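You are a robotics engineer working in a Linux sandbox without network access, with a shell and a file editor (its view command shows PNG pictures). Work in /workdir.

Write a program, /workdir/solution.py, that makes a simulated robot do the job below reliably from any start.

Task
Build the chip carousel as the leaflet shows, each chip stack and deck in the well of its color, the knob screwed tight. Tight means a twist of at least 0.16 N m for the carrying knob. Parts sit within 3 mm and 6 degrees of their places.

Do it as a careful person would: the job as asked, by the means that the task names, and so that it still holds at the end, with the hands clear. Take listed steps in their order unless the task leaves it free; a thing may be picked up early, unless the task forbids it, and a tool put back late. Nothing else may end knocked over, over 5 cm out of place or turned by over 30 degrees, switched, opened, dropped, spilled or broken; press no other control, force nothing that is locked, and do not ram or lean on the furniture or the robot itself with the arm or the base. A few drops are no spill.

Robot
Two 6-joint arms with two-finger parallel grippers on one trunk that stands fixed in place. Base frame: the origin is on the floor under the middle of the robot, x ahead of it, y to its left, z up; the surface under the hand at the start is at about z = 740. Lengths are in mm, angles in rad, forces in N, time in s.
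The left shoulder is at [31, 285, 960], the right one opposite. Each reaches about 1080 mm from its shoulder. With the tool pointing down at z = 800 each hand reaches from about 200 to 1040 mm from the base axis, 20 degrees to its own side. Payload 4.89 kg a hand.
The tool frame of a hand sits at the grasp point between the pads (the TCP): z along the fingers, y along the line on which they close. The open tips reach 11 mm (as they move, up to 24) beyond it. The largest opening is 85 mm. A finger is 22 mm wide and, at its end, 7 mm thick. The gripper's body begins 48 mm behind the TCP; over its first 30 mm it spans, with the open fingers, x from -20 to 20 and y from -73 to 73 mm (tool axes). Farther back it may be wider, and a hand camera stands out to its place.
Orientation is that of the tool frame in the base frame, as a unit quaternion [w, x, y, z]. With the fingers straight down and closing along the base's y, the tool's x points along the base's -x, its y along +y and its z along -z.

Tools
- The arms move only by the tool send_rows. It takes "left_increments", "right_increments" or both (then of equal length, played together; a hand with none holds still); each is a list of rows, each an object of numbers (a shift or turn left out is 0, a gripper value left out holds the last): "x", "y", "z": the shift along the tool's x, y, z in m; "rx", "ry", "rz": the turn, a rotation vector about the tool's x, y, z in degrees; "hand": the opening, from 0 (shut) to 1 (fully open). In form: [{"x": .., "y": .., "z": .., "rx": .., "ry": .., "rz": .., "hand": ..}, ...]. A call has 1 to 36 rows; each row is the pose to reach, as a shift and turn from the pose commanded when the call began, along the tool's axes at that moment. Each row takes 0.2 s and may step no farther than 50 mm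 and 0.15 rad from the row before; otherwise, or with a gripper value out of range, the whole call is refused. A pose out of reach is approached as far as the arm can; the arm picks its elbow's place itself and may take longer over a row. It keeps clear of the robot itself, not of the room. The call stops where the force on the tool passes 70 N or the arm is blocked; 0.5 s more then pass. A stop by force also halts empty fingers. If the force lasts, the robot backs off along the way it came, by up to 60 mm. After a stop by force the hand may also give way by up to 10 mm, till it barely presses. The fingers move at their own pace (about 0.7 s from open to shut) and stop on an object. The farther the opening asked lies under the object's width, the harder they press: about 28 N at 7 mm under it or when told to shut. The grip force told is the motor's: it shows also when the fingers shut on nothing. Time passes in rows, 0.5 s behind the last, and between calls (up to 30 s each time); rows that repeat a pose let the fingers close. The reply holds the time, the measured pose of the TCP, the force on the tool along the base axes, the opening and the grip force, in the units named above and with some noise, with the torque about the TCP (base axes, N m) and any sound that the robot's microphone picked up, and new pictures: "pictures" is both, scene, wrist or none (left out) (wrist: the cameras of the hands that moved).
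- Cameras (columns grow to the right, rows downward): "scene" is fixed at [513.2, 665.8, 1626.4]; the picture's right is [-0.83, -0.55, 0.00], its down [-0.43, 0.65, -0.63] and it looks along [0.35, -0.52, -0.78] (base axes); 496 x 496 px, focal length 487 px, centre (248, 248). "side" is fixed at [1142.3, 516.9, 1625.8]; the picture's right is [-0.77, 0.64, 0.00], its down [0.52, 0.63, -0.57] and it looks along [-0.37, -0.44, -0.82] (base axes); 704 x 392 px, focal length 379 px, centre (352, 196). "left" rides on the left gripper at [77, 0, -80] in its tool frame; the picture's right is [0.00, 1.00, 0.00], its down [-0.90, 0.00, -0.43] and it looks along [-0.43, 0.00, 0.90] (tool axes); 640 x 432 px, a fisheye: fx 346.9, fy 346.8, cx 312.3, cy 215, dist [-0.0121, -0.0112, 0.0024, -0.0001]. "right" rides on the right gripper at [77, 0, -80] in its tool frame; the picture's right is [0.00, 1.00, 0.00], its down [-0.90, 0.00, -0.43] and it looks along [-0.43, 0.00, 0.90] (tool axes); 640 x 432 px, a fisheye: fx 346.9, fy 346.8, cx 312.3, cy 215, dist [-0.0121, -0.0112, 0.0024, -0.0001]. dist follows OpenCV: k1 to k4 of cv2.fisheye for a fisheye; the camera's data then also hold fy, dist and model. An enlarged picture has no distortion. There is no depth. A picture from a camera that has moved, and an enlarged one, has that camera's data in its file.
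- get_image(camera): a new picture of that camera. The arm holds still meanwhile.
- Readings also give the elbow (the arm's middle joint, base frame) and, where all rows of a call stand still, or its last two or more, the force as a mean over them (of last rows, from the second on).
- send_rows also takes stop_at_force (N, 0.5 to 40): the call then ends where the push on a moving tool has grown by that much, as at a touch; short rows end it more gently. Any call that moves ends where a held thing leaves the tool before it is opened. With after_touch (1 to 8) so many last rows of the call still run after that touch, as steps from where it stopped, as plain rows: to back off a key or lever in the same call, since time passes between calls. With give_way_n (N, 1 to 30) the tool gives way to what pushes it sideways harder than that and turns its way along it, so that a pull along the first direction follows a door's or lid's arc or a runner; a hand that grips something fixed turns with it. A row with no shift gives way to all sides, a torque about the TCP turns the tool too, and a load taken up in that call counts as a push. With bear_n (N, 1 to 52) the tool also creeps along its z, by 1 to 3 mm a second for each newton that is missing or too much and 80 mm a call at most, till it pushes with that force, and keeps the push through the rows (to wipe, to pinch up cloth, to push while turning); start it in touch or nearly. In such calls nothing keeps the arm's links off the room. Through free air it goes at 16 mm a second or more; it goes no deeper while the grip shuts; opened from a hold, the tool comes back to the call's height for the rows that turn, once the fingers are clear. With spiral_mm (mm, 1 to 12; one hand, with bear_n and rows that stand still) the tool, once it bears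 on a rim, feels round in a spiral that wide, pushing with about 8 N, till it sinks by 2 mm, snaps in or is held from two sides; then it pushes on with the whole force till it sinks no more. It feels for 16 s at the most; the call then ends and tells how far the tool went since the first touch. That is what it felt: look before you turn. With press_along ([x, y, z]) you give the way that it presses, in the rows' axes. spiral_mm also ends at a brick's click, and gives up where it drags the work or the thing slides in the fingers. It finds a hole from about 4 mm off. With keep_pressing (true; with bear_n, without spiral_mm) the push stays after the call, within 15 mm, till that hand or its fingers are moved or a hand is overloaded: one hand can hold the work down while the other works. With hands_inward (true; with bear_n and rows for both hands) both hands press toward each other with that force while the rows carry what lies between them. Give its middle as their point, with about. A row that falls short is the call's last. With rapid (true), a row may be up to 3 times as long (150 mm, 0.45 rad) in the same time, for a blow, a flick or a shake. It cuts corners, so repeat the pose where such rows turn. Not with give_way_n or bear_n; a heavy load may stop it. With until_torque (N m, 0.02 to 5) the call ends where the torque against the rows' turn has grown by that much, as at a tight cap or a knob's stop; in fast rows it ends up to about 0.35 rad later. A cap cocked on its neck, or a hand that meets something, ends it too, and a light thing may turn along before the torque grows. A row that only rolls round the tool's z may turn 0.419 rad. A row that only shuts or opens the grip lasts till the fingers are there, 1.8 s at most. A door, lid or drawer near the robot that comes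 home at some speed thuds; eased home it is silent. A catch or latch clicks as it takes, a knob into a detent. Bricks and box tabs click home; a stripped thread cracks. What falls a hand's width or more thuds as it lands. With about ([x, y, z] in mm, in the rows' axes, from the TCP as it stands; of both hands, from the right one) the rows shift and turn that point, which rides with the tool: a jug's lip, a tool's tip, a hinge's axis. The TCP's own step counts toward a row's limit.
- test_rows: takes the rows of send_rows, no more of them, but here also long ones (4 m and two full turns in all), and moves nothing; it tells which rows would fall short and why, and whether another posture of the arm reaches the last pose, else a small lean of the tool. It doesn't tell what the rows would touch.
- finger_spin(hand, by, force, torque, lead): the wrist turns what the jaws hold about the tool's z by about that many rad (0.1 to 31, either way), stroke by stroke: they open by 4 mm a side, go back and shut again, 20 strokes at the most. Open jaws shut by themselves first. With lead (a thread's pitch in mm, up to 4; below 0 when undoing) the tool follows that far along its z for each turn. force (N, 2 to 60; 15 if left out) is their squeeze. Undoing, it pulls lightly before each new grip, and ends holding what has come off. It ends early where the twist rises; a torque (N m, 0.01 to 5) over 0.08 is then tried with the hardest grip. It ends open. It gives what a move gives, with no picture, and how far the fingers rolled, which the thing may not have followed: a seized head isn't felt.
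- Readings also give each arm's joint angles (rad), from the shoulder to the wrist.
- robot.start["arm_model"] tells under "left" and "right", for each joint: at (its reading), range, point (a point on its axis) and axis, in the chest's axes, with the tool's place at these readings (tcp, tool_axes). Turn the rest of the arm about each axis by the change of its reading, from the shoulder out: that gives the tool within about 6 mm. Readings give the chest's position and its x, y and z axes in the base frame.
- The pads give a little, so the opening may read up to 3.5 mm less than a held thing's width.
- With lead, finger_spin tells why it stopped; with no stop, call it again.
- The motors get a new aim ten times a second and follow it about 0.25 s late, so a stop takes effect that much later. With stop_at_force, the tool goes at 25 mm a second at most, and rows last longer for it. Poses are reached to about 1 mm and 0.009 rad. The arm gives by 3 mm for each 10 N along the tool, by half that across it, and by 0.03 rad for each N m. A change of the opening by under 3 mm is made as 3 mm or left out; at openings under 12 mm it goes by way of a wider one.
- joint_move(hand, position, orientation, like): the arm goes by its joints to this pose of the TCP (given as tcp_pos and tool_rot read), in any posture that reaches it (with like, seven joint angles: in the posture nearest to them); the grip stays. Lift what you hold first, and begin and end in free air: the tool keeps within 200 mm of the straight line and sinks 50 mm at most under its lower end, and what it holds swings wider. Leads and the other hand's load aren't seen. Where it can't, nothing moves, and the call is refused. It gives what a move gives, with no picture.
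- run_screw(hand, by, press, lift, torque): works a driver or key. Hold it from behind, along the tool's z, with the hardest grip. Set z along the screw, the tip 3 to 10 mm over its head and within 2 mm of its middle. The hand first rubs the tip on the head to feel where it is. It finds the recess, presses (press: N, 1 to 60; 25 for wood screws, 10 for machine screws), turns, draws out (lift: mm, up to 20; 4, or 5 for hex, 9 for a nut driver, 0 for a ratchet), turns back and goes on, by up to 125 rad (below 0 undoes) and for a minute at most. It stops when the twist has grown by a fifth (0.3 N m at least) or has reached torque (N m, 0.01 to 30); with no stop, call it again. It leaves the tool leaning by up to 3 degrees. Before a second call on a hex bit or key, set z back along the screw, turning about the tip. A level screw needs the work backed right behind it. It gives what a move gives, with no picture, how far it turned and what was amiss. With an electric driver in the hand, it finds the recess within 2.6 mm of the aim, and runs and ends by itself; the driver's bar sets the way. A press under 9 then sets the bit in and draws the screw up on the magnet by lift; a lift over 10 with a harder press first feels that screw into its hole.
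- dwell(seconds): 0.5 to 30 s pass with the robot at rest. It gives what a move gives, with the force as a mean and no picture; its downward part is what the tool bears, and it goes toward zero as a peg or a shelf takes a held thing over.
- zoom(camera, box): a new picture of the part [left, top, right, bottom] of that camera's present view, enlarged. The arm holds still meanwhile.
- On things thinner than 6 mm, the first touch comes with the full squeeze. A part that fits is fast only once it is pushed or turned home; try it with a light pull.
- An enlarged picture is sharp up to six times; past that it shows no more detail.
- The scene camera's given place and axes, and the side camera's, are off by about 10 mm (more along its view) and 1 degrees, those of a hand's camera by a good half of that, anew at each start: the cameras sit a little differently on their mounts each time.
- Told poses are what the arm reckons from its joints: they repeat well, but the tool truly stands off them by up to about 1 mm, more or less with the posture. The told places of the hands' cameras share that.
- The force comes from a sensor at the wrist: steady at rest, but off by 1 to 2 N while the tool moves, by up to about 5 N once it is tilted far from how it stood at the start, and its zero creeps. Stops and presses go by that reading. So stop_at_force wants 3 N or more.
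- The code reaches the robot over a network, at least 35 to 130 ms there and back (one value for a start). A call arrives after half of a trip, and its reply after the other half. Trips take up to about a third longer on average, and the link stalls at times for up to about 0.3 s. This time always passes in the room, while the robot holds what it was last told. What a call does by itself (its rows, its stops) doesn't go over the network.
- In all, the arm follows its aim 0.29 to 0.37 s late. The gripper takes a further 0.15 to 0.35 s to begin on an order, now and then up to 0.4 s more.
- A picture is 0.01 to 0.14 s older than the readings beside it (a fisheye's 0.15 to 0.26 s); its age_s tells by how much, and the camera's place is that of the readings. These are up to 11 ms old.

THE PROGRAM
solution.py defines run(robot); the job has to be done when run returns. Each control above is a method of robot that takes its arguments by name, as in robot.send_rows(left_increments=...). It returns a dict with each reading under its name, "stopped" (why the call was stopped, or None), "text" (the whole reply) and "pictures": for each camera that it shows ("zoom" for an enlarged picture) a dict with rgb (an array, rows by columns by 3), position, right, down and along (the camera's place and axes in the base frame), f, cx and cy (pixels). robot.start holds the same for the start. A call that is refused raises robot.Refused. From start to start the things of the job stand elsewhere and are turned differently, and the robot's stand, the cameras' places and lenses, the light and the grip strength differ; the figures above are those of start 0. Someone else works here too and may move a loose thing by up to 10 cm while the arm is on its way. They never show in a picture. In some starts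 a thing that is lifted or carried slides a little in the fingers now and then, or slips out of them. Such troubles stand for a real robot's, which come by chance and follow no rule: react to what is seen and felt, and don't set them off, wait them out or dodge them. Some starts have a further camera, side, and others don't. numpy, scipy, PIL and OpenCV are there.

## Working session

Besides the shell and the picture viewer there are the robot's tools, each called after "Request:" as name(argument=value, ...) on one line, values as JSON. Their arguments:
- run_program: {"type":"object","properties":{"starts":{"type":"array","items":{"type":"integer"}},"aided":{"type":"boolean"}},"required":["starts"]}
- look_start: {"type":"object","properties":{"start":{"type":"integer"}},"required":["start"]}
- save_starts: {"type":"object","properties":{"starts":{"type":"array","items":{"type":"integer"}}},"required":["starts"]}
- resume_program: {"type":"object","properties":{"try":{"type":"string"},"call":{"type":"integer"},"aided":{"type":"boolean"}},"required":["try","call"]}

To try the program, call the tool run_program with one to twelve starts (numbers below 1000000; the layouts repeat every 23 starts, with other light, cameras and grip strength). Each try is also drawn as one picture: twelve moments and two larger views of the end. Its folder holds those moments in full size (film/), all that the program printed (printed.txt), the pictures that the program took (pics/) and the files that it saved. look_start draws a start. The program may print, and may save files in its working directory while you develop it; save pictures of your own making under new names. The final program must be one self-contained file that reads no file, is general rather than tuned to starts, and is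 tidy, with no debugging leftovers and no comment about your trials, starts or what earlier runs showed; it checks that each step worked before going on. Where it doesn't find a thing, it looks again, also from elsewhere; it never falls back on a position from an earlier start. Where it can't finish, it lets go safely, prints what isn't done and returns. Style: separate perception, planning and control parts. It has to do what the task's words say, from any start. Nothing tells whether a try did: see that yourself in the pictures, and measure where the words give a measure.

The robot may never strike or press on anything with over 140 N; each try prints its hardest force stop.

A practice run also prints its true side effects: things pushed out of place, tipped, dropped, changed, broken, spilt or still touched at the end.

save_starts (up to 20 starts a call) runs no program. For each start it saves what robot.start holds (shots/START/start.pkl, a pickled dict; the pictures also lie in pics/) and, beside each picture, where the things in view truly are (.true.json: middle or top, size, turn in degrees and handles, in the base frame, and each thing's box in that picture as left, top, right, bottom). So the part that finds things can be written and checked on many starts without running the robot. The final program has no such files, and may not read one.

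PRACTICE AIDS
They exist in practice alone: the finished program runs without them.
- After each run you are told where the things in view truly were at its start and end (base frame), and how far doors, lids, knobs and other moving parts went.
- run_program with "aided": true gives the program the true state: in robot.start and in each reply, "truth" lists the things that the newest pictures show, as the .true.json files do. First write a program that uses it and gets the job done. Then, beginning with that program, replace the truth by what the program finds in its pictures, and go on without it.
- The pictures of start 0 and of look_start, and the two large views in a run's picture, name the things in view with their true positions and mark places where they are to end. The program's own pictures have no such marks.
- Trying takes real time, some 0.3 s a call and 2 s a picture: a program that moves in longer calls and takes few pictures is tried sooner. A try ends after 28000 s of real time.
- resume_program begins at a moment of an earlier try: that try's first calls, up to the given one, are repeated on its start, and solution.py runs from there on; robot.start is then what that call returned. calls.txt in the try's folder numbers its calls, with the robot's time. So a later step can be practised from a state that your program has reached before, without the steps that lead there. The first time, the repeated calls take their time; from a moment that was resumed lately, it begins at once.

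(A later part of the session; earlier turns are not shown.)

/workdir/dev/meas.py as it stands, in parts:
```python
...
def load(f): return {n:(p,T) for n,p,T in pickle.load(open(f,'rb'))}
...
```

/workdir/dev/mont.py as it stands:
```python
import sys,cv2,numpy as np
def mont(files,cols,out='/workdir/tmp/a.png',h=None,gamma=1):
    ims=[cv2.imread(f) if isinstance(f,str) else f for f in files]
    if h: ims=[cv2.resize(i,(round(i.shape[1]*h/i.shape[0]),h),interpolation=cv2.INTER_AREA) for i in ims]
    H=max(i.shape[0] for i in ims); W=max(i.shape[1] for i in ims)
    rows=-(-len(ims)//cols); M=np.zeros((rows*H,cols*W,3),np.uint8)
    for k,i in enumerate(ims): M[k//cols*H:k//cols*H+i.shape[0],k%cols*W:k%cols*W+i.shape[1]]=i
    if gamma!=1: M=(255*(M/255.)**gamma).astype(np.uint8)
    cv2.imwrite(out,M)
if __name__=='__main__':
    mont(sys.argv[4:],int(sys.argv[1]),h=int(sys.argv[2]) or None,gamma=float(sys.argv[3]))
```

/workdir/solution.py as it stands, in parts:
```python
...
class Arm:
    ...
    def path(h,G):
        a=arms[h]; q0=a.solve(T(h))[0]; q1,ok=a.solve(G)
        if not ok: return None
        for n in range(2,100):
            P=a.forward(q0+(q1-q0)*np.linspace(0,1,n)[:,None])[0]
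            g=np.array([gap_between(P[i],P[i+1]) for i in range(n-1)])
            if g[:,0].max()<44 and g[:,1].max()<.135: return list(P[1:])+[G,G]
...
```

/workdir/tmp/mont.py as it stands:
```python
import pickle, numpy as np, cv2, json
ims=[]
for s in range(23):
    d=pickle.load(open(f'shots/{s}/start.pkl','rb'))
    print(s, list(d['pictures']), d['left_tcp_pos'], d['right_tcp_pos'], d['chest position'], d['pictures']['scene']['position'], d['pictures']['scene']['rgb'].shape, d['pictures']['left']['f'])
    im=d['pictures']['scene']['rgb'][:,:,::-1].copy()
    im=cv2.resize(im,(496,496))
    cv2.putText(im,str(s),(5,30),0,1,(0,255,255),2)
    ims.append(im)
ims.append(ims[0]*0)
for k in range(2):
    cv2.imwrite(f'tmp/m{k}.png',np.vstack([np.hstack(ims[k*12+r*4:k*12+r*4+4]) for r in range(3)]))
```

Request:
run_program(starts=[24,25,26,27,28,29,30,31,32,38,40,41], aided=true)

```text
start 24: the program ran to its end; ended at 117 s after 84 calls; force stops 0; side effects: none; picture: runs/007_start24/film.png
truly, at the start (base frame, mm): carousel foot middle [705.0, 50.0, 818.0], turned -90.0 degrees; ball race middle [587.0, 228.0, 745.0], turned 169.0 degrees; chip stack middle [512.0, 30.0, 760.0], turned -14.0 degrees; chip stack middle [866.0, 51.0, 760.0], turned 169.0 degrees; chip stack middle [840.0, -277.0, 760.0], turned 117.0 degrees; chip stack middle [870.0, -117.0, 760.0], turned 44.0 degrees; chip stack middle [650.0, -184.0, 760.0], turned -9.0 degrees; chip stack middle [531.0, -215.0, 760.0], turned -127.0 degrees; card deck middle [580.0, -108.0, 785.0], turned -3.0 degrees; card deck middle [681.0, -273.0, 785.0], turned 52.0 degrees; chip drum middle [665.0, 436.0, 790.0], turned 35.0 degrees; deck cover middle [838.0,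 218.0, 748.0], turned -94.0 degrees; carrying knob middle [671.0, 193.0, 753.0], turned 170.0 degrees
truly, at the end (base frame, mm): carousel foot middle [705.0, 50.0, 818.0], turned -90.0 degrees; ball race middle [587.0, 228.0, 745.0], turned 169.0 degrees; chip stack middle [512.0, 30.0, 760.0], turned -14.0 degrees; chip stack middle [866.0, 51.0, 760.0], turned 169.0 degrees; chip stack middle [840.0, -277.0, 760.0], turned 117.0 degrees; chip stack middle [870.0, -117.0, 760.0], turned 44.0 degrees; chip stack middle [650.0, -184.0, 760.0], turned -9.0 degrees; chip stack middle [531.0, -215.0, 760.0], turned -127.0 degrees; card deck middle [580.0, -108.0, 785.0], turned -3.0 degrees; card deck middle [681.0, -273.0, 785.0], turned 52.0 degrees; chip drum middle [665.0, 436.0, 790.0], turned 35.0 degrees; deck cover middle [838.0, 218.0, 748.0], turned -94.0 degrees; carrying knob middle [671.0, 193.0, 753.0], turned 170.0 degrees

start 25: the program ran to its end; ended at 129 s after 84 calls; force stops 0; side effects: none; picture: runs/007_start25/film.png
truly, at the start (base frame, mm): carousel foot middle [505.0, -47.0, 818.0], turned -39.0 degrees; ball race middle [477.0, 166.0, 745.0], turned -151.0 degrees; chip stack middle [689.0, -71.0, 760.0], turned 29.0 degrees; chip stack middle [424.0, -256.0, 760.0], turned -50.0 degrees; chip stack middle [771.0, -9.0, 760.0], turned -173.0 degrees; chip stack middle [573.0, -354.0, 760.0], turned -48.0 degrees; chip stack middle [702.0, -217.0, 760.0], turned 22.0 degrees; chip stack middle [797.0, -110.0, 760.0], turned 70.0 degrees; card deck middle [519.0, -231.0, 785.0], turned -88.0 degrees; card deck middle [883.0, -265.0, 785.0], turned 120.0 degrees; chip drum middle [537.0, 450.0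, 790.0], turned -32.0 degrees; deck cover middle [771.0, 176.0, 748.0], turned -82.0 degrees; carrying knob middle [555.0, 259.0, 753.0], turned -124.0 degrees; leaflet middle [957.0, 55.0, 873.0], turned -90.0 degrees
truly, at the end (base frame, mm): carousel foot middle [505.0, -47.0, 818.0], turned -39.0 degrees; ball race middle [477.0, 166.0, 745.0], turned -151.0 degrees; chip stack middle [689.0, -71.0, 760.0], turned 29.0 degrees; chip stack middle [424.0, -256.0, 760.0], turned -50.0 degrees; chip stack middle [771.0, -9.0, 760.0], turned -173.0 degrees; chip stack middle [573.0, -354.0, 760.0], turned -48.0 degrees; chip stack middle [702.0, -217.0, 760.0], turned 22.0 degrees; chip stack middle [797.0, -110.0, 760.0], turned 70.0 degrees; card deck middle [519.0, -231.0, 785.0], turned -88.0 degrees; card deck middle [883.0, -265.0, 785.0], turned 120.0 degrees; chip drum middle [537.0, 450.0, 790.0], turned -32.0 degrees; deck cover middle [771.0, 176.0, 748.0], turned -82.0 degrees; carrying knob middle [555.0, 259.0, 753.0], turned -124.0 degrees

start 26: the program ran to its end; ended at 123 s after 84 calls; force stops 0; side effects: none; picture: runs/007_start26/film.png
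truly, at the start (base frame, mm): carousel foot middle [738.0, 206.0, 818.0], turned -89.0 degrees; ball race middle [727.0, 364.0, 745.0], turned -94.0 degrees; chip stack middle [556.0, 3.0, 760.0], turned 44.0 degrees; chip stack middle [914.0, 10.0, 760.0], turned 82.0 degrees; chip stack middle [822.0, -174.0, 760.0], turned -150.0 degrees; chip stack middle [652.0, -172.0, 760.0], turned -50.0 degrees; chip stack middle [915.0, 181.0, 760.0], turned -53.0 degrees; chip stack middle [918.0, -82.0, 760.0], turned -101.0 degrees; card deck middle [782.0, 46.0, 785.0], turned -83.0 degrees; card deck middle [564.0, 249.0, 785.0], turned 170.0 degrees; chip drum middle [720.0, 567.0, 790.0], turned -77.0 degrees; deck cover middle [923.0, 364.0, 748.0], turned -170.0 degrees; carrying knob middle [895.0, 83.0, 753.0], turned 108.0 degrees
truly, at the end (base frame, mm): carousel foot middle [738.0, 206.0, 818.0], turned -89.0 degrees; ball race middle [727.0, 364.0, 745.0], turned -94.0 degrees; chip stack middle [556.0, 3.0, 760.0], turned 44.0 degrees; chip stack middle [914.0, 10.0, 760.0], turned 82.0 degrees; chip stack middle [822.0, -174.0, 760.0], turned -150.0 degrees; chip stack middle [652.0, -172.0, 760.0], turned -50.0 degrees; chip stack middle [915.0, 181.0, 760.0], turned -53.0 degrees; chip stack middle [918.0, -82.0, 760.0], turned -101.0 degrees; card deck middle [782.0, 46.0, 785.0], turned -83.0 degrees; card deck middle [564.0, 249.0, 785.0], turned 170.0 degrees; chip drum middle [720.0, 567.0, 790.0], turned -77.0 degrees; deck cover middle [923.0, 364.0, 748.0], turned -170.0 degrees; carrying knob middle [895.0, 83.0, 753.0], turned 108.0 degrees

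start 27: the program ran to its end; ended at 121 s after 84 calls; force stops 0; side effects: none; picture: runs/007_start27/film.png
truly, at the start (base frame, mm): carousel foot middle [755.0, 200.0, 818.0], turned -90.0 degrees; ball race middle [910.0, 170.0, 745.0], turned -90.0 degrees; chip stack middle [595.0, -115.0, 760.0], turned -104.0 degrees; chip stack middle [582.0, 218.0, 760.0], turned -43.0 degrees; chip stack middle [921.0, 73.0, 760.0], turned 29.0 degrees; chip stack middle [803.0, 45.0, 760.0], turned 77.0 degrees; chip stack middle [532.0, 31.0, 760.0], turned -135.0 degrees; chip stack middle [729.0, -73.0, 760.0], turned 133.0 degrees; card deck middle [692.0, 74.0, 785.0], turned 23.0 degrees; card deck middle [883.0, -39.0, 785.0], turned -97.0 degrees; chip drum middle [695.0, 425.0, 790.0], turned 79.0 degrees; deck cover middle [888.0, 358.0, 748.0], turned -93.0 degrees; carrying knob middle [693.0, -167.0, 753.0], turned 122.0 degrees
truly, at the end (base frame, mm): carousel foot middle [755.0, 200.0, 818.0], turned -90.0 degrees; ball race middle [910.0, 170.0, 745.0], turned -90.0 degrees; chip stack middle [595.0, -115.0, 760.0], turned -104.0 degrees; chip stack middle [582.0, 218.0, 760.0], turned -43.0 degrees; chip stack middle [921.0, 73.0, 760.0], turned 29.0 degrees; chip stack middle [803.0, 45.0, 760.0], turned 77.0 degrees; chip stack middle [532.0, 31.0, 760.0], turned -135.0 degrees; chip stack middle [729.0, -73.0, 760.0], turned 133.0 degrees; card deck middle [692.0, 74.0, 785.0], turned 23.0 degrees; card deck middle [883.0, -39.0, 785.0], turned -97.0 degrees; chip drum middle [695.0, 425.0, 790.0], turned 79.0 degrees; deck cover middle [888.0, 358.0, 748.0], turned -93.0 degrees; carrying knob middle [693.0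, -167.0, 753.0], turned 122.0 degrees

start 28: the program ran to its end; ended at 123 s after 84 calls; force stops 0; side effects: none; picture: runs/007_start28/film.png
truly, at the start (base frame, mm): carousel foot middle [755.0, 150.0, 818.0], turned -90.0 degrees; ball race middle [955.0, 150.0, 745.0], turned -153.0 degrees; chip stack middle [764.0, -20.0, 760.0], turned -144.0 degrees; chip stack middle [944.0, 28.0, 760.0], turned 148.0 degrees; chip stack middle [515.0, -128.0, 760.0], turned 42.0 degrees; chip stack middle [608.0, 251.0, 760.0], turned -131.0 degrees; chip stack middle [569.0, 120.0, 760.0], turned 176.0 degrees; chip stack middle [733.0, -205.0, 760.0], turned 96.0 degrees; card deck middle [919.0, -195.0, 785.0], turned -21.0 degrees; card deck middle [560.0, -44.0, 785.0], turned 20.0 degrees; chip drum middle [702.0, 528.0, 790.0], turned 151.0 degrees; deck cover middle [912.0, 312.0, 748.0], turned -87.0 degrees; carrying knob middle [884.0, 156.0, 753.0], turned 123.0 degrees
truly, at the end (base frame, mm): carousel foot middle [755.0, 150.0, 818.0], turned -90.0 degrees; ball race middle [955.0, 150.0, 745.0], turned -153.0 degrees; chip stack middle [764.0, -20.0, 760.0], turned -144.0 degrees; chip stack middle [944.0, 28.0, 760.0], turned 148.0 degrees; chip stack middle [515.0, -128.0, 760.0], turned 42.0 degrees; chip stack middle [608.0, 251.0, 760.0], turned -131.0 degrees; chip stack middle [569.0, 120.0, 760.0], turned 176.0 degrees; chip stack middle [733.0, -205.0, 760.0], turned 96.0 degrees; card deck middle [919.0, -195.0, 785.0], turned -21.0 degrees; card deck middle [560.0, -44.0, 785.0], turned 20.0 degrees; chip drum middle [702.0, 528.0, 790.0], turned 151.0 degrees; deck cover middle [912.0, 312.0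, 748.0], turned -87.0 degrees; carrying knob middle [884.0, 156.0, 753.0], turned 123.0 degrees

start 29: the program ran to its end; ended at 118 s after 84 calls; force stops 0; side effects: none; picture: runs/007_start29/film.png
truly, at the start (base frame, mm): carousel foot middle [705.0, 150.0, 818.0], turned -90.0 degrees; ball race middle [551.0, 144.0, 745.0], turned -52.0 degrees; chip stack middle [480.0, -97.0, 760.0], turned 21.0 degrees; chip stack middle [836.0, -73.0, 760.0], turned 80.0 degrees; chip stack middle [711.0, -55.0, 760.0], turned -9.0 degrees; chip stack middle [841.0, 188.0, 760.0], turned 23.0 degrees; chip stack middle [618.0, -91.0, 760.0], turned 41.0 degrees; chip stack middle [530.0, 279.0, 760.0], turned 159.0 degrees; card deck middle [630.0, -245.0, 785.0], turned 36.0 degrees; card deck middle [841.0, 85.0, 785.0], turned 178.0 degrees; chip drum middle [645.0, 496.0, 790.0], turned -118.0 degrees; deck cover middle [872.0, 309.0, 748.0], turned -91.0 degrees; carrying knob middle [861.0, 13.0, 753.0], turned 18.0 degrees
truly, at the end (base frame, mm): carousel foot middle [705.0, 150.0, 818.0], turned -90.0 degrees; ball race middle [551.0, 144.0, 745.0], turned -52.0 degrees; chip stack middle [480.0, -97.0, 760.0], turned 21.0 degrees; chip stack middle [836.0, -73.0, 760.0], turned 80.0 degrees; chip stack middle [711.0, -55.0, 760.0], turned -9.0 degrees; chip stack middle [841.0, 188.0, 760.0], turned 23.0 degrees; chip stack middle [618.0, -91.0, 760.0], turned 41.0 degrees; chip stack middle [530.0, 279.0, 760.0], turned 159.0 degrees; card deck middle [630.0, -245.0, 785.0], turned 36.0 degrees; card deck middle [841.0, 85.0, 785.0], turned 178.0 degrees; chip drum middle [645.0, 496.0, 790.0], turned -118.0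 degrees; deck cover middle [872.0, 309.0, 748.0], turned -91.0 degrees; carrying knob middle [861.0, 13.0, 753.0], turned 18.0 degrees
short left [ 823.39791499  112.72977624 1009.99801308] time: 99.5
left_tcp_pos: [822.0, 110.1, 1010.7]
left_tool_rot: [-0.062, 0.483, 0.873, 0.036]
left_wrist_force: [-0.4, 0.4, -0.4]
left_mean force: [-0.12, -0.05, -0.03]
left_wrist_torque: [-0.04, -0.05, 0.0]
left_gripper_width: 85.3
left_grasp_force: 0.0
left_joint angles: [0.253, 0.983, 0.0, 0.421, 1.302, 1.672, -0.754]
left_elbow: [401.0, 324.9, 1196.0]
right_tcp_pos: [450.4, -499.8, 1080.1]
right_tool_rot: [-0.001, 0.149, 0.989, -0.001]
right_wrist_force: [-0.7, 0.7, 0.8]
right_mean force: [-0.37, 0.29, 0.66]
right_wrist_torque: [-0.09, -0.1, 0.01]
right_gripper_width: 84.7
right_grasp_force: 0.0
right_joint angles: [-0.543, -0.271, 0.0, 1.962, 1.689, 1.573, -0.244]
right_elbow: [-33.1, -355.1, 1370.0]
left joints allow a turn about the tool's z of: [2.269, -3.665]
chest position: [-0.1, -0.0, 959.9]
chest axes: [[1.0, 0.0, 0.0], [0.0, 1.0, 0.0], [0.0, 0.0, 1.0]]

start 30: the program ran to its end; ended at 118 s after 84 calls; force stops 0; side effects: none; picture: runs/007_start30/film.png
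truly, at the start (base frame, mm): carousel foot middle [805.0, 50.0, 818.0], turned -90.0 degrees; ball race middle [973.0, 22.0, 745.0], turned -167.0 degrees; chip stack middle [688.0, -342.0, 760.0], turned -32.0 degrees; chip stack middle [790.0, -167.0, 760.0], turned -6.0 degrees; chip stack middle [961.0, -73.0, 760.0], turned -159.0 degrees; chip stack middle [648.0, 144.0, 760.0], turned -124.0 degrees; chip stack middle [815.0, -286.0, 760.0], turned 95.0 degrees; chip stack middle [644.0, -253.0, 760.0], turned 54.0 degrees; card deck middle [678.0, 2.0, 785.0], turned 70.0 degrees; card deck middle [916.0, -294.0, 785.0], turned -123.0 degrees; chip drum middle [746.0, 355.0, 790.0], turned 55.0 degrees; deck cover middle [975.0, 163.0, 748.0], turned -82.0 degrees; carrying knob middle [908.0, -172.0, 753.0], turned 164.0 degrees
truly, at the end (base frame, mm): carousel foot middle [805.0, 50.0, 818.0], turned -90.0 degrees; ball race middle [973.0, 22.0, 745.0], turned -167.0 degrees; chip stack middle [688.0, -342.0, 760.0], turned -32.0 degrees; chip stack middle [790.0, -167.0, 760.0], turned -6.0 degrees; chip stack middle [961.0, -73.0, 760.0], turned -159.0 degrees; chip stack middle [648.0, 144.0, 760.0], turned -124.0 degrees; chip stack middle [815.0, -286.0, 760.0], turned 95.0 degrees; chip stack middle [644.0, -253.0, 760.0], turned 54.0 degrees; card deck middle [678.0, 2.0, 785.0], turned 70.0 degrees; card deck middle [916.0, -294.0, 785.0], turned -123.0 degrees; chip drum middle [746.0, 355.0, 790.0], turned 55.0 degrees; deck cover middle [975.0, 163.0, 748.0], turned -82.0 degrees; carrying knob middle [908.0, -172.0, 753.0], turned 164.0 degrees

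start 31: the program ran to its end; ended at 121 s after 84 calls; force stops 0; side effects: none; picture: runs/007_start31/film.png
truly, at the start (base frame, mm): carousel foot middle [805.0, 150.0, 818.0], turned -90.0 degrees; ball race middle [559.0, 199.0, 745.0], turned 94.0 degrees; chip stack middle [762.0, -234.0, 760.0], turned 100.0 degrees; chip stack middle [759.0, -125.0, 760.0], turned -146.0 degrees; chip stack middle [604.0, 85.0, 760.0], turned 14.0 degrees; chip stack middle [1011.0, 72.0, 760.0], turned 1.0 degrees; chip stack middle [615.0, -149.0, 760.0], turned 73.0 degrees; chip stack middle [742.0, 284.0, 760.0], turned 85.0 degrees; card deck middle [871.0, -99.0, 785.0], turned -89.0 degrees; card deck middle [937.0, -77.0, 785.0], turned -111.0 degrees; chip drum middle [726.0, 499.0, 790.0], turned 146.0 degrees; deck cover middle [958.0, 323.0, 748.0], turned -92.0 degrees; carrying knob middle [739.0, 2.0, 753.0], turned -69.0 degrees
truly, at the end (base frame, mm): carousel foot middle [805.0, 150.0, 818.0], turned -90.0 degrees; ball race middle [559.0, 199.0, 745.0], turned 94.0 degrees; chip stack middle [762.0, -234.0, 760.0], turned 100.0 degrees; chip stack middle [759.0, -125.0, 760.0], turned -146.0 degrees; chip stack middle [604.0, 85.0, 760.0], turned 14.0 degrees; chip stack middle [1011.0, 72.0, 760.0], turned 1.0 degrees; chip stack middle [615.0, -149.0, 760.0], turned 73.0 degrees; chip stack middle [742.0, 284.0, 760.0], turned 85.0 degrees; card deck middle [871.0, -99.0, 785.0], turned -89.0 degrees; card deck middle [937.0, -77.0, 785.0], turned -111.0 degrees; chip drum middle [726.0, 499.0, 790.0], turned 146.0 degrees; deck cover middle [958.0, 323.0, 748.0], turned -92.0 degrees; carrying knob middle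 [739.0, 2.0, 753.0], turned -69.0 degrees

start 32: the program ran to its end; ended at 116 s after 84 calls; force stops 0; side effects: none; picture: runs/007_start32/film.png
truly, at the start (base frame, mm): carousel foot middle [653.0, 127.0, 818.0], turned 92.0 degrees; ball race middle [807.0, 64.0, 745.0], turned -47.0 degrees; chip stack middle [751.0, -24.0, 760.0], turned -43.0 degrees; chip stack middle [969.0, -69.0, 760.0], turned 172.0 degrees; chip stack middle [682.0, -127.0, 760.0], turned -27.0 degrees; chip stack middle [921.0, 75.0, 760.0], turned -154.0 degrees; chip stack middle [833.0, -139.0, 760.0], turned -33.0 degrees; chip stack middle [844.0, -280.0, 760.0], turned -166.0 degrees; card deck middle [854.0, -32.0, 785.0], turned 166.0 degrees; card deck middle [681.0, -250.0, 785.0], turned -82.0 degrees; chip drum middle [624.0, 375.0, 790.0], turned 12.0 degrees; deck cover middle [901.0, 273.0, 748.0], turned 174.0 degrees; carrying knob middle [910.0, 394.0, 753.0], turned -57.0 degrees
truly, at the end (base frame, mm): carousel foot middle [653.0, 127.0, 818.0], turned 92.0 degrees; ball race middle [807.0, 64.0, 745.0], turned -47.0 degrees; chip stack middle [751.0, -24.0, 760.0], turned -43.0 degrees; chip stack middle [969.0, -69.0, 760.0], turned 172.0 degrees; chip stack middle [682.0, -127.0, 760.0], turned -27.0 degrees; chip stack middle [921.0, 75.0, 760.0], turned -154.0 degrees; chip stack middle [833.0, -139.0, 760.0], turned -33.0 degrees; chip stack middle [844.0, -280.0, 760.0], turned -166.0 degrees; card deck middle [854.0, -32.0, 785.0], turned 166.0 degrees; card deck middle [681.0, -250.0, 785.0], turned -82.0 degrees; chip drum middle [624.0, 375.0, 790.0], turned 12.0 degrees; deck cover middle [901.0, 273.0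, 748.0], turned 174.0 degrees; carrying knob middle [910.0, 394.0, 753.0], turned -57.0 degrees

start 38: the program ran to its end; ended at 119 s after 84 calls; force stops 0; side effects: none; picture: runs/007_start38/film.png
truly, at the start (base frame, mm): carousel foot middle [790.0, 116.0, 818.0], turned -91.0 degrees; ball race middle [635.0, 226.0, 745.0], turned 15.0 degrees; chip stack middle [649.0, 81.0, 760.0], turned -177.0 degrees; chip stack middle [811.0, -46.0, 760.0], turned 66.0 degrees; chip stack middle [910.0, -207.0, 760.0], turned -2.0 degrees; chip stack middle [1009.0, 6.0, 760.0], turned -23.0 degrees; chip stack middle [677.0, -71.0, 760.0], turned 54.0 degrees; chip stack middle [969.0, 118.0, 760.0], turned -70.0 degrees; card deck middle [982.0, -120.0, 785.0], turned 142.0 degrees; card deck middle [629.0, 6.0, 785.0], turned -11.0 degrees; chip drum middle [770.0, 429.0, 790.0], turned -103.0 degrees; deck cover middle [975.0, 288.0, 748.0], turned -93.0 degrees; carrying knob middle [755.0, -230.0, 753.0], turned 29.0 degrees
truly, at the end (base frame, mm): carousel foot middle [790.0, 116.0, 818.0], turned -91.0 degrees; ball race middle [635.0, 226.0, 745.0], turned 15.0 degrees; chip stack middle [649.0, 81.0, 760.0], turned -177.0 degrees; chip stack middle [811.0, -46.0, 760.0], turned 66.0 degrees; chip stack middle [910.0, -207.0, 760.0], turned -2.0 degrees; chip stack middle [1009.0, 6.0, 760.0], turned -23.0 degrees; chip stack middle [677.0, -71.0, 760.0], turned 54.0 degrees; chip stack middle [969.0, 118.0, 760.0], turned -70.0 degrees; card deck middle [982.0, -120.0, 785.0], turned 142.0 degrees; card deck middle [629.0, 6.0, 785.0], turned -11.0 degrees; chip drum middle [770.0, 429.0, 790.0], turned -103.0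 degrees; deck cover middle [975.0, 288.0, 748.0], turned -93.0 degrees; carrying knob middle [755.0, -230.0, 753.0], turned 29.0 degrees

start 40: the program ran to its end; ended at 120 s after 84 calls; force stops 0; side effects: none; picture: runs/007_start40/film.png
truly, at the start (base frame, mm): carousel foot middle [805.0, 250.0, 818.0], turned -90.0 degrees; ball race middle [707.0, 440.0, 745.0], turned 61.0 degrees; chip stack middle [875.0, 101.0, 760.0], turned -46.0 degrees; chip stack middle [985.0, 55.0, 760.0], turned -42.0 degrees; chip stack middle [734.0, 91.0, 760.0], turned 28.0 degrees; chip stack middle [790.0, 1.0, 760.0], turned -130.0 degrees; chip stack middle [697.0, -72.0, 760.0], turned -73.0 degrees; chip stack middle [611.0, 196.0, 760.0], turned 4.0 degrees; card deck middle [1062.0, -70.0, 785.0], turned 178.0 degrees; card deck middle [608.0, 37.0, 785.0], turned 107.0 degrees; chip drum middle [837.0, 617.0, 790.0], turned 176.0 degrees; deck cover middle [971.0, 380.0, 748.0], turned -86.0 degrees; carrying knob middle [876.0, -168.0, 753.0], turned -174.0 degrees
truly, at the end (base frame, mm): carousel foot middle [805.0, 250.0, 818.0], turned -90.0 degrees; ball race middle [707.0, 440.0, 745.0], turned 61.0 degrees; chip stack middle [875.0, 101.0, 760.0], turned -46.0 degrees; chip stack middle [985.0, 55.0, 760.0], turned -42.0 degrees; chip stack middle [734.0, 91.0, 760.0], turned 28.0 degrees; chip stack middle [790.0, 1.0, 760.0], turned -130.0 degrees; chip stack middle [697.0, -72.0, 760.0], turned -73.0 degrees; chip stack middle [611.0, 196.0, 760.0], turned 4.0 degrees; card deck middle [1062.0, -70.0, 785.0], turned 178.0 degrees; card deck middle [608.0, 37.0, 785.0], turned 107.0 degrees; chip drum middle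 [837.0, 617.0, 790.0], turned 176.0 degrees; deck cover middle [971.0, 380.0, 748.0], turned -86.0 degrees; carrying knob middle [876.0, -168.0, 753.0], turned -174.0 degrees

start 41: the program ran to its end; ended at 123 s after 84 calls; force stops 0; side effects: none; picture: runs/007_start41/film.png
truly, at the start (base frame, mm): carousel foot middle [749.0, 203.0, 818.0], turned -89.0 degrees; ball race middle [589.0, 276.0, 745.0], turned 153.0 degrees; chip stack middle [747.0, 50.0, 760.0], turned -33.0 degrees; chip stack middle [956.0, -12.0, 760.0], turned 41.0 degrees; chip stack middle [931.0, -137.0, 760.0], turned 12.0 degrees; chip stack middle [970.0, 119.0, 760.0], turned -34.0 degrees; chip stack middle [698.0, -187.0, 760.0], turned 18.0 degrees; chip stack middle [882.0, 188.0, 760.0], turned 138.0 degrees; card deck middle [548.0, -43.0, 785.0], turned -26.0 degrees; card deck middle [867.0, 8.0, 785.0], turned -103.0 degrees; chip drum middle [694.0, 462.0, 790.0], turned 95.0 degrees; deck cover middle [926.0, 347.0, 748.0], turned -78.0 degrees; carrying knob middle [893.0, 93.0, 753.0], turned -176.0 degrees
truly, at the end (base frame, mm): carousel foot middle [749.0, 203.0, 818.0], turned -89.0 degrees; ball race middle [589.0, 276.0, 745.0], turned 153.0 degrees; chip stack middle [747.0, 50.0, 760.0], turned -33.0 degrees; chip stack middle [956.0, -12.0, 760.0], turned 41.0 degrees; chip stack middle [931.0, -137.0, 760.0], turned 12.0 degrees; chip stack middle [970.0, 119.0, 760.0], turned -34.0 degrees; chip stack middle [698.0, -187.0, 760.0], turned 18.0 degrees; chip stack middle [882.0, 188.0, 760.0], turned 138.0 degrees; card deck middle [548.0, -43.0, 785.0], turned -26.0 degrees; card deck middle [867.0, 8.0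, 785.0], turned -103.0 degrees; chip drum middle [694.0, 462.0, 790.0], turned 95.0 degrees; deck cover middle [926.0, 347.0, 748.0], turned -78.0 degrees; carrying knob middle [893.0, 93.0, 753.0], turned -176.0 degrees
```

```bash
cd /workdir
python3 - <<'E'
import sys,pickle,glob; sys.path.insert(0,'dev')
from mont import mont
d=pickle.load(open('runs/007_start41/log.pkl','rb')); print([l[0] for l in d['log']], len(d['truth']))
ims=[l[2]['rgb'][:,:,::-1] for l in d['log'] if l[0].startswith('survey')]
d=pickle.load(open('runs/007_start24/log.pkl','rb')); ims+=[l[2]['rgb'][:,:,::-1] for l in d['log'] if l[0]=='surveyleft1']
mont(ims,3)
E
```

```text
['surveyright0', 'surveyright1', 'surveyright2', 'surveyright3', 'calright0', 'calright1', 'calright2', 'calright3', 'calright4', 'calright5', 'near3 chip stack', 'near4 chip stack', 'near6 chip stack', 'near8 card deck', 'fingright85', 'fingright30', 'surveyleft0', 'surveyleft1', 'surveyleft2', 'surveyleft3', 'calleft0', 'calleft1', 'calleft2', 'calleft3', 'calleft4', 'calleft5', 'near0 carousel foot', 'near1 ball race', 'near2 chip stack', 'near5 chip stack', 'near7 chip stack', 'near9 card deck', 'near11 deck cover', 'near12 carrying knob', 'fingleft85', 'fingleft30', 'scene'] 14
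```

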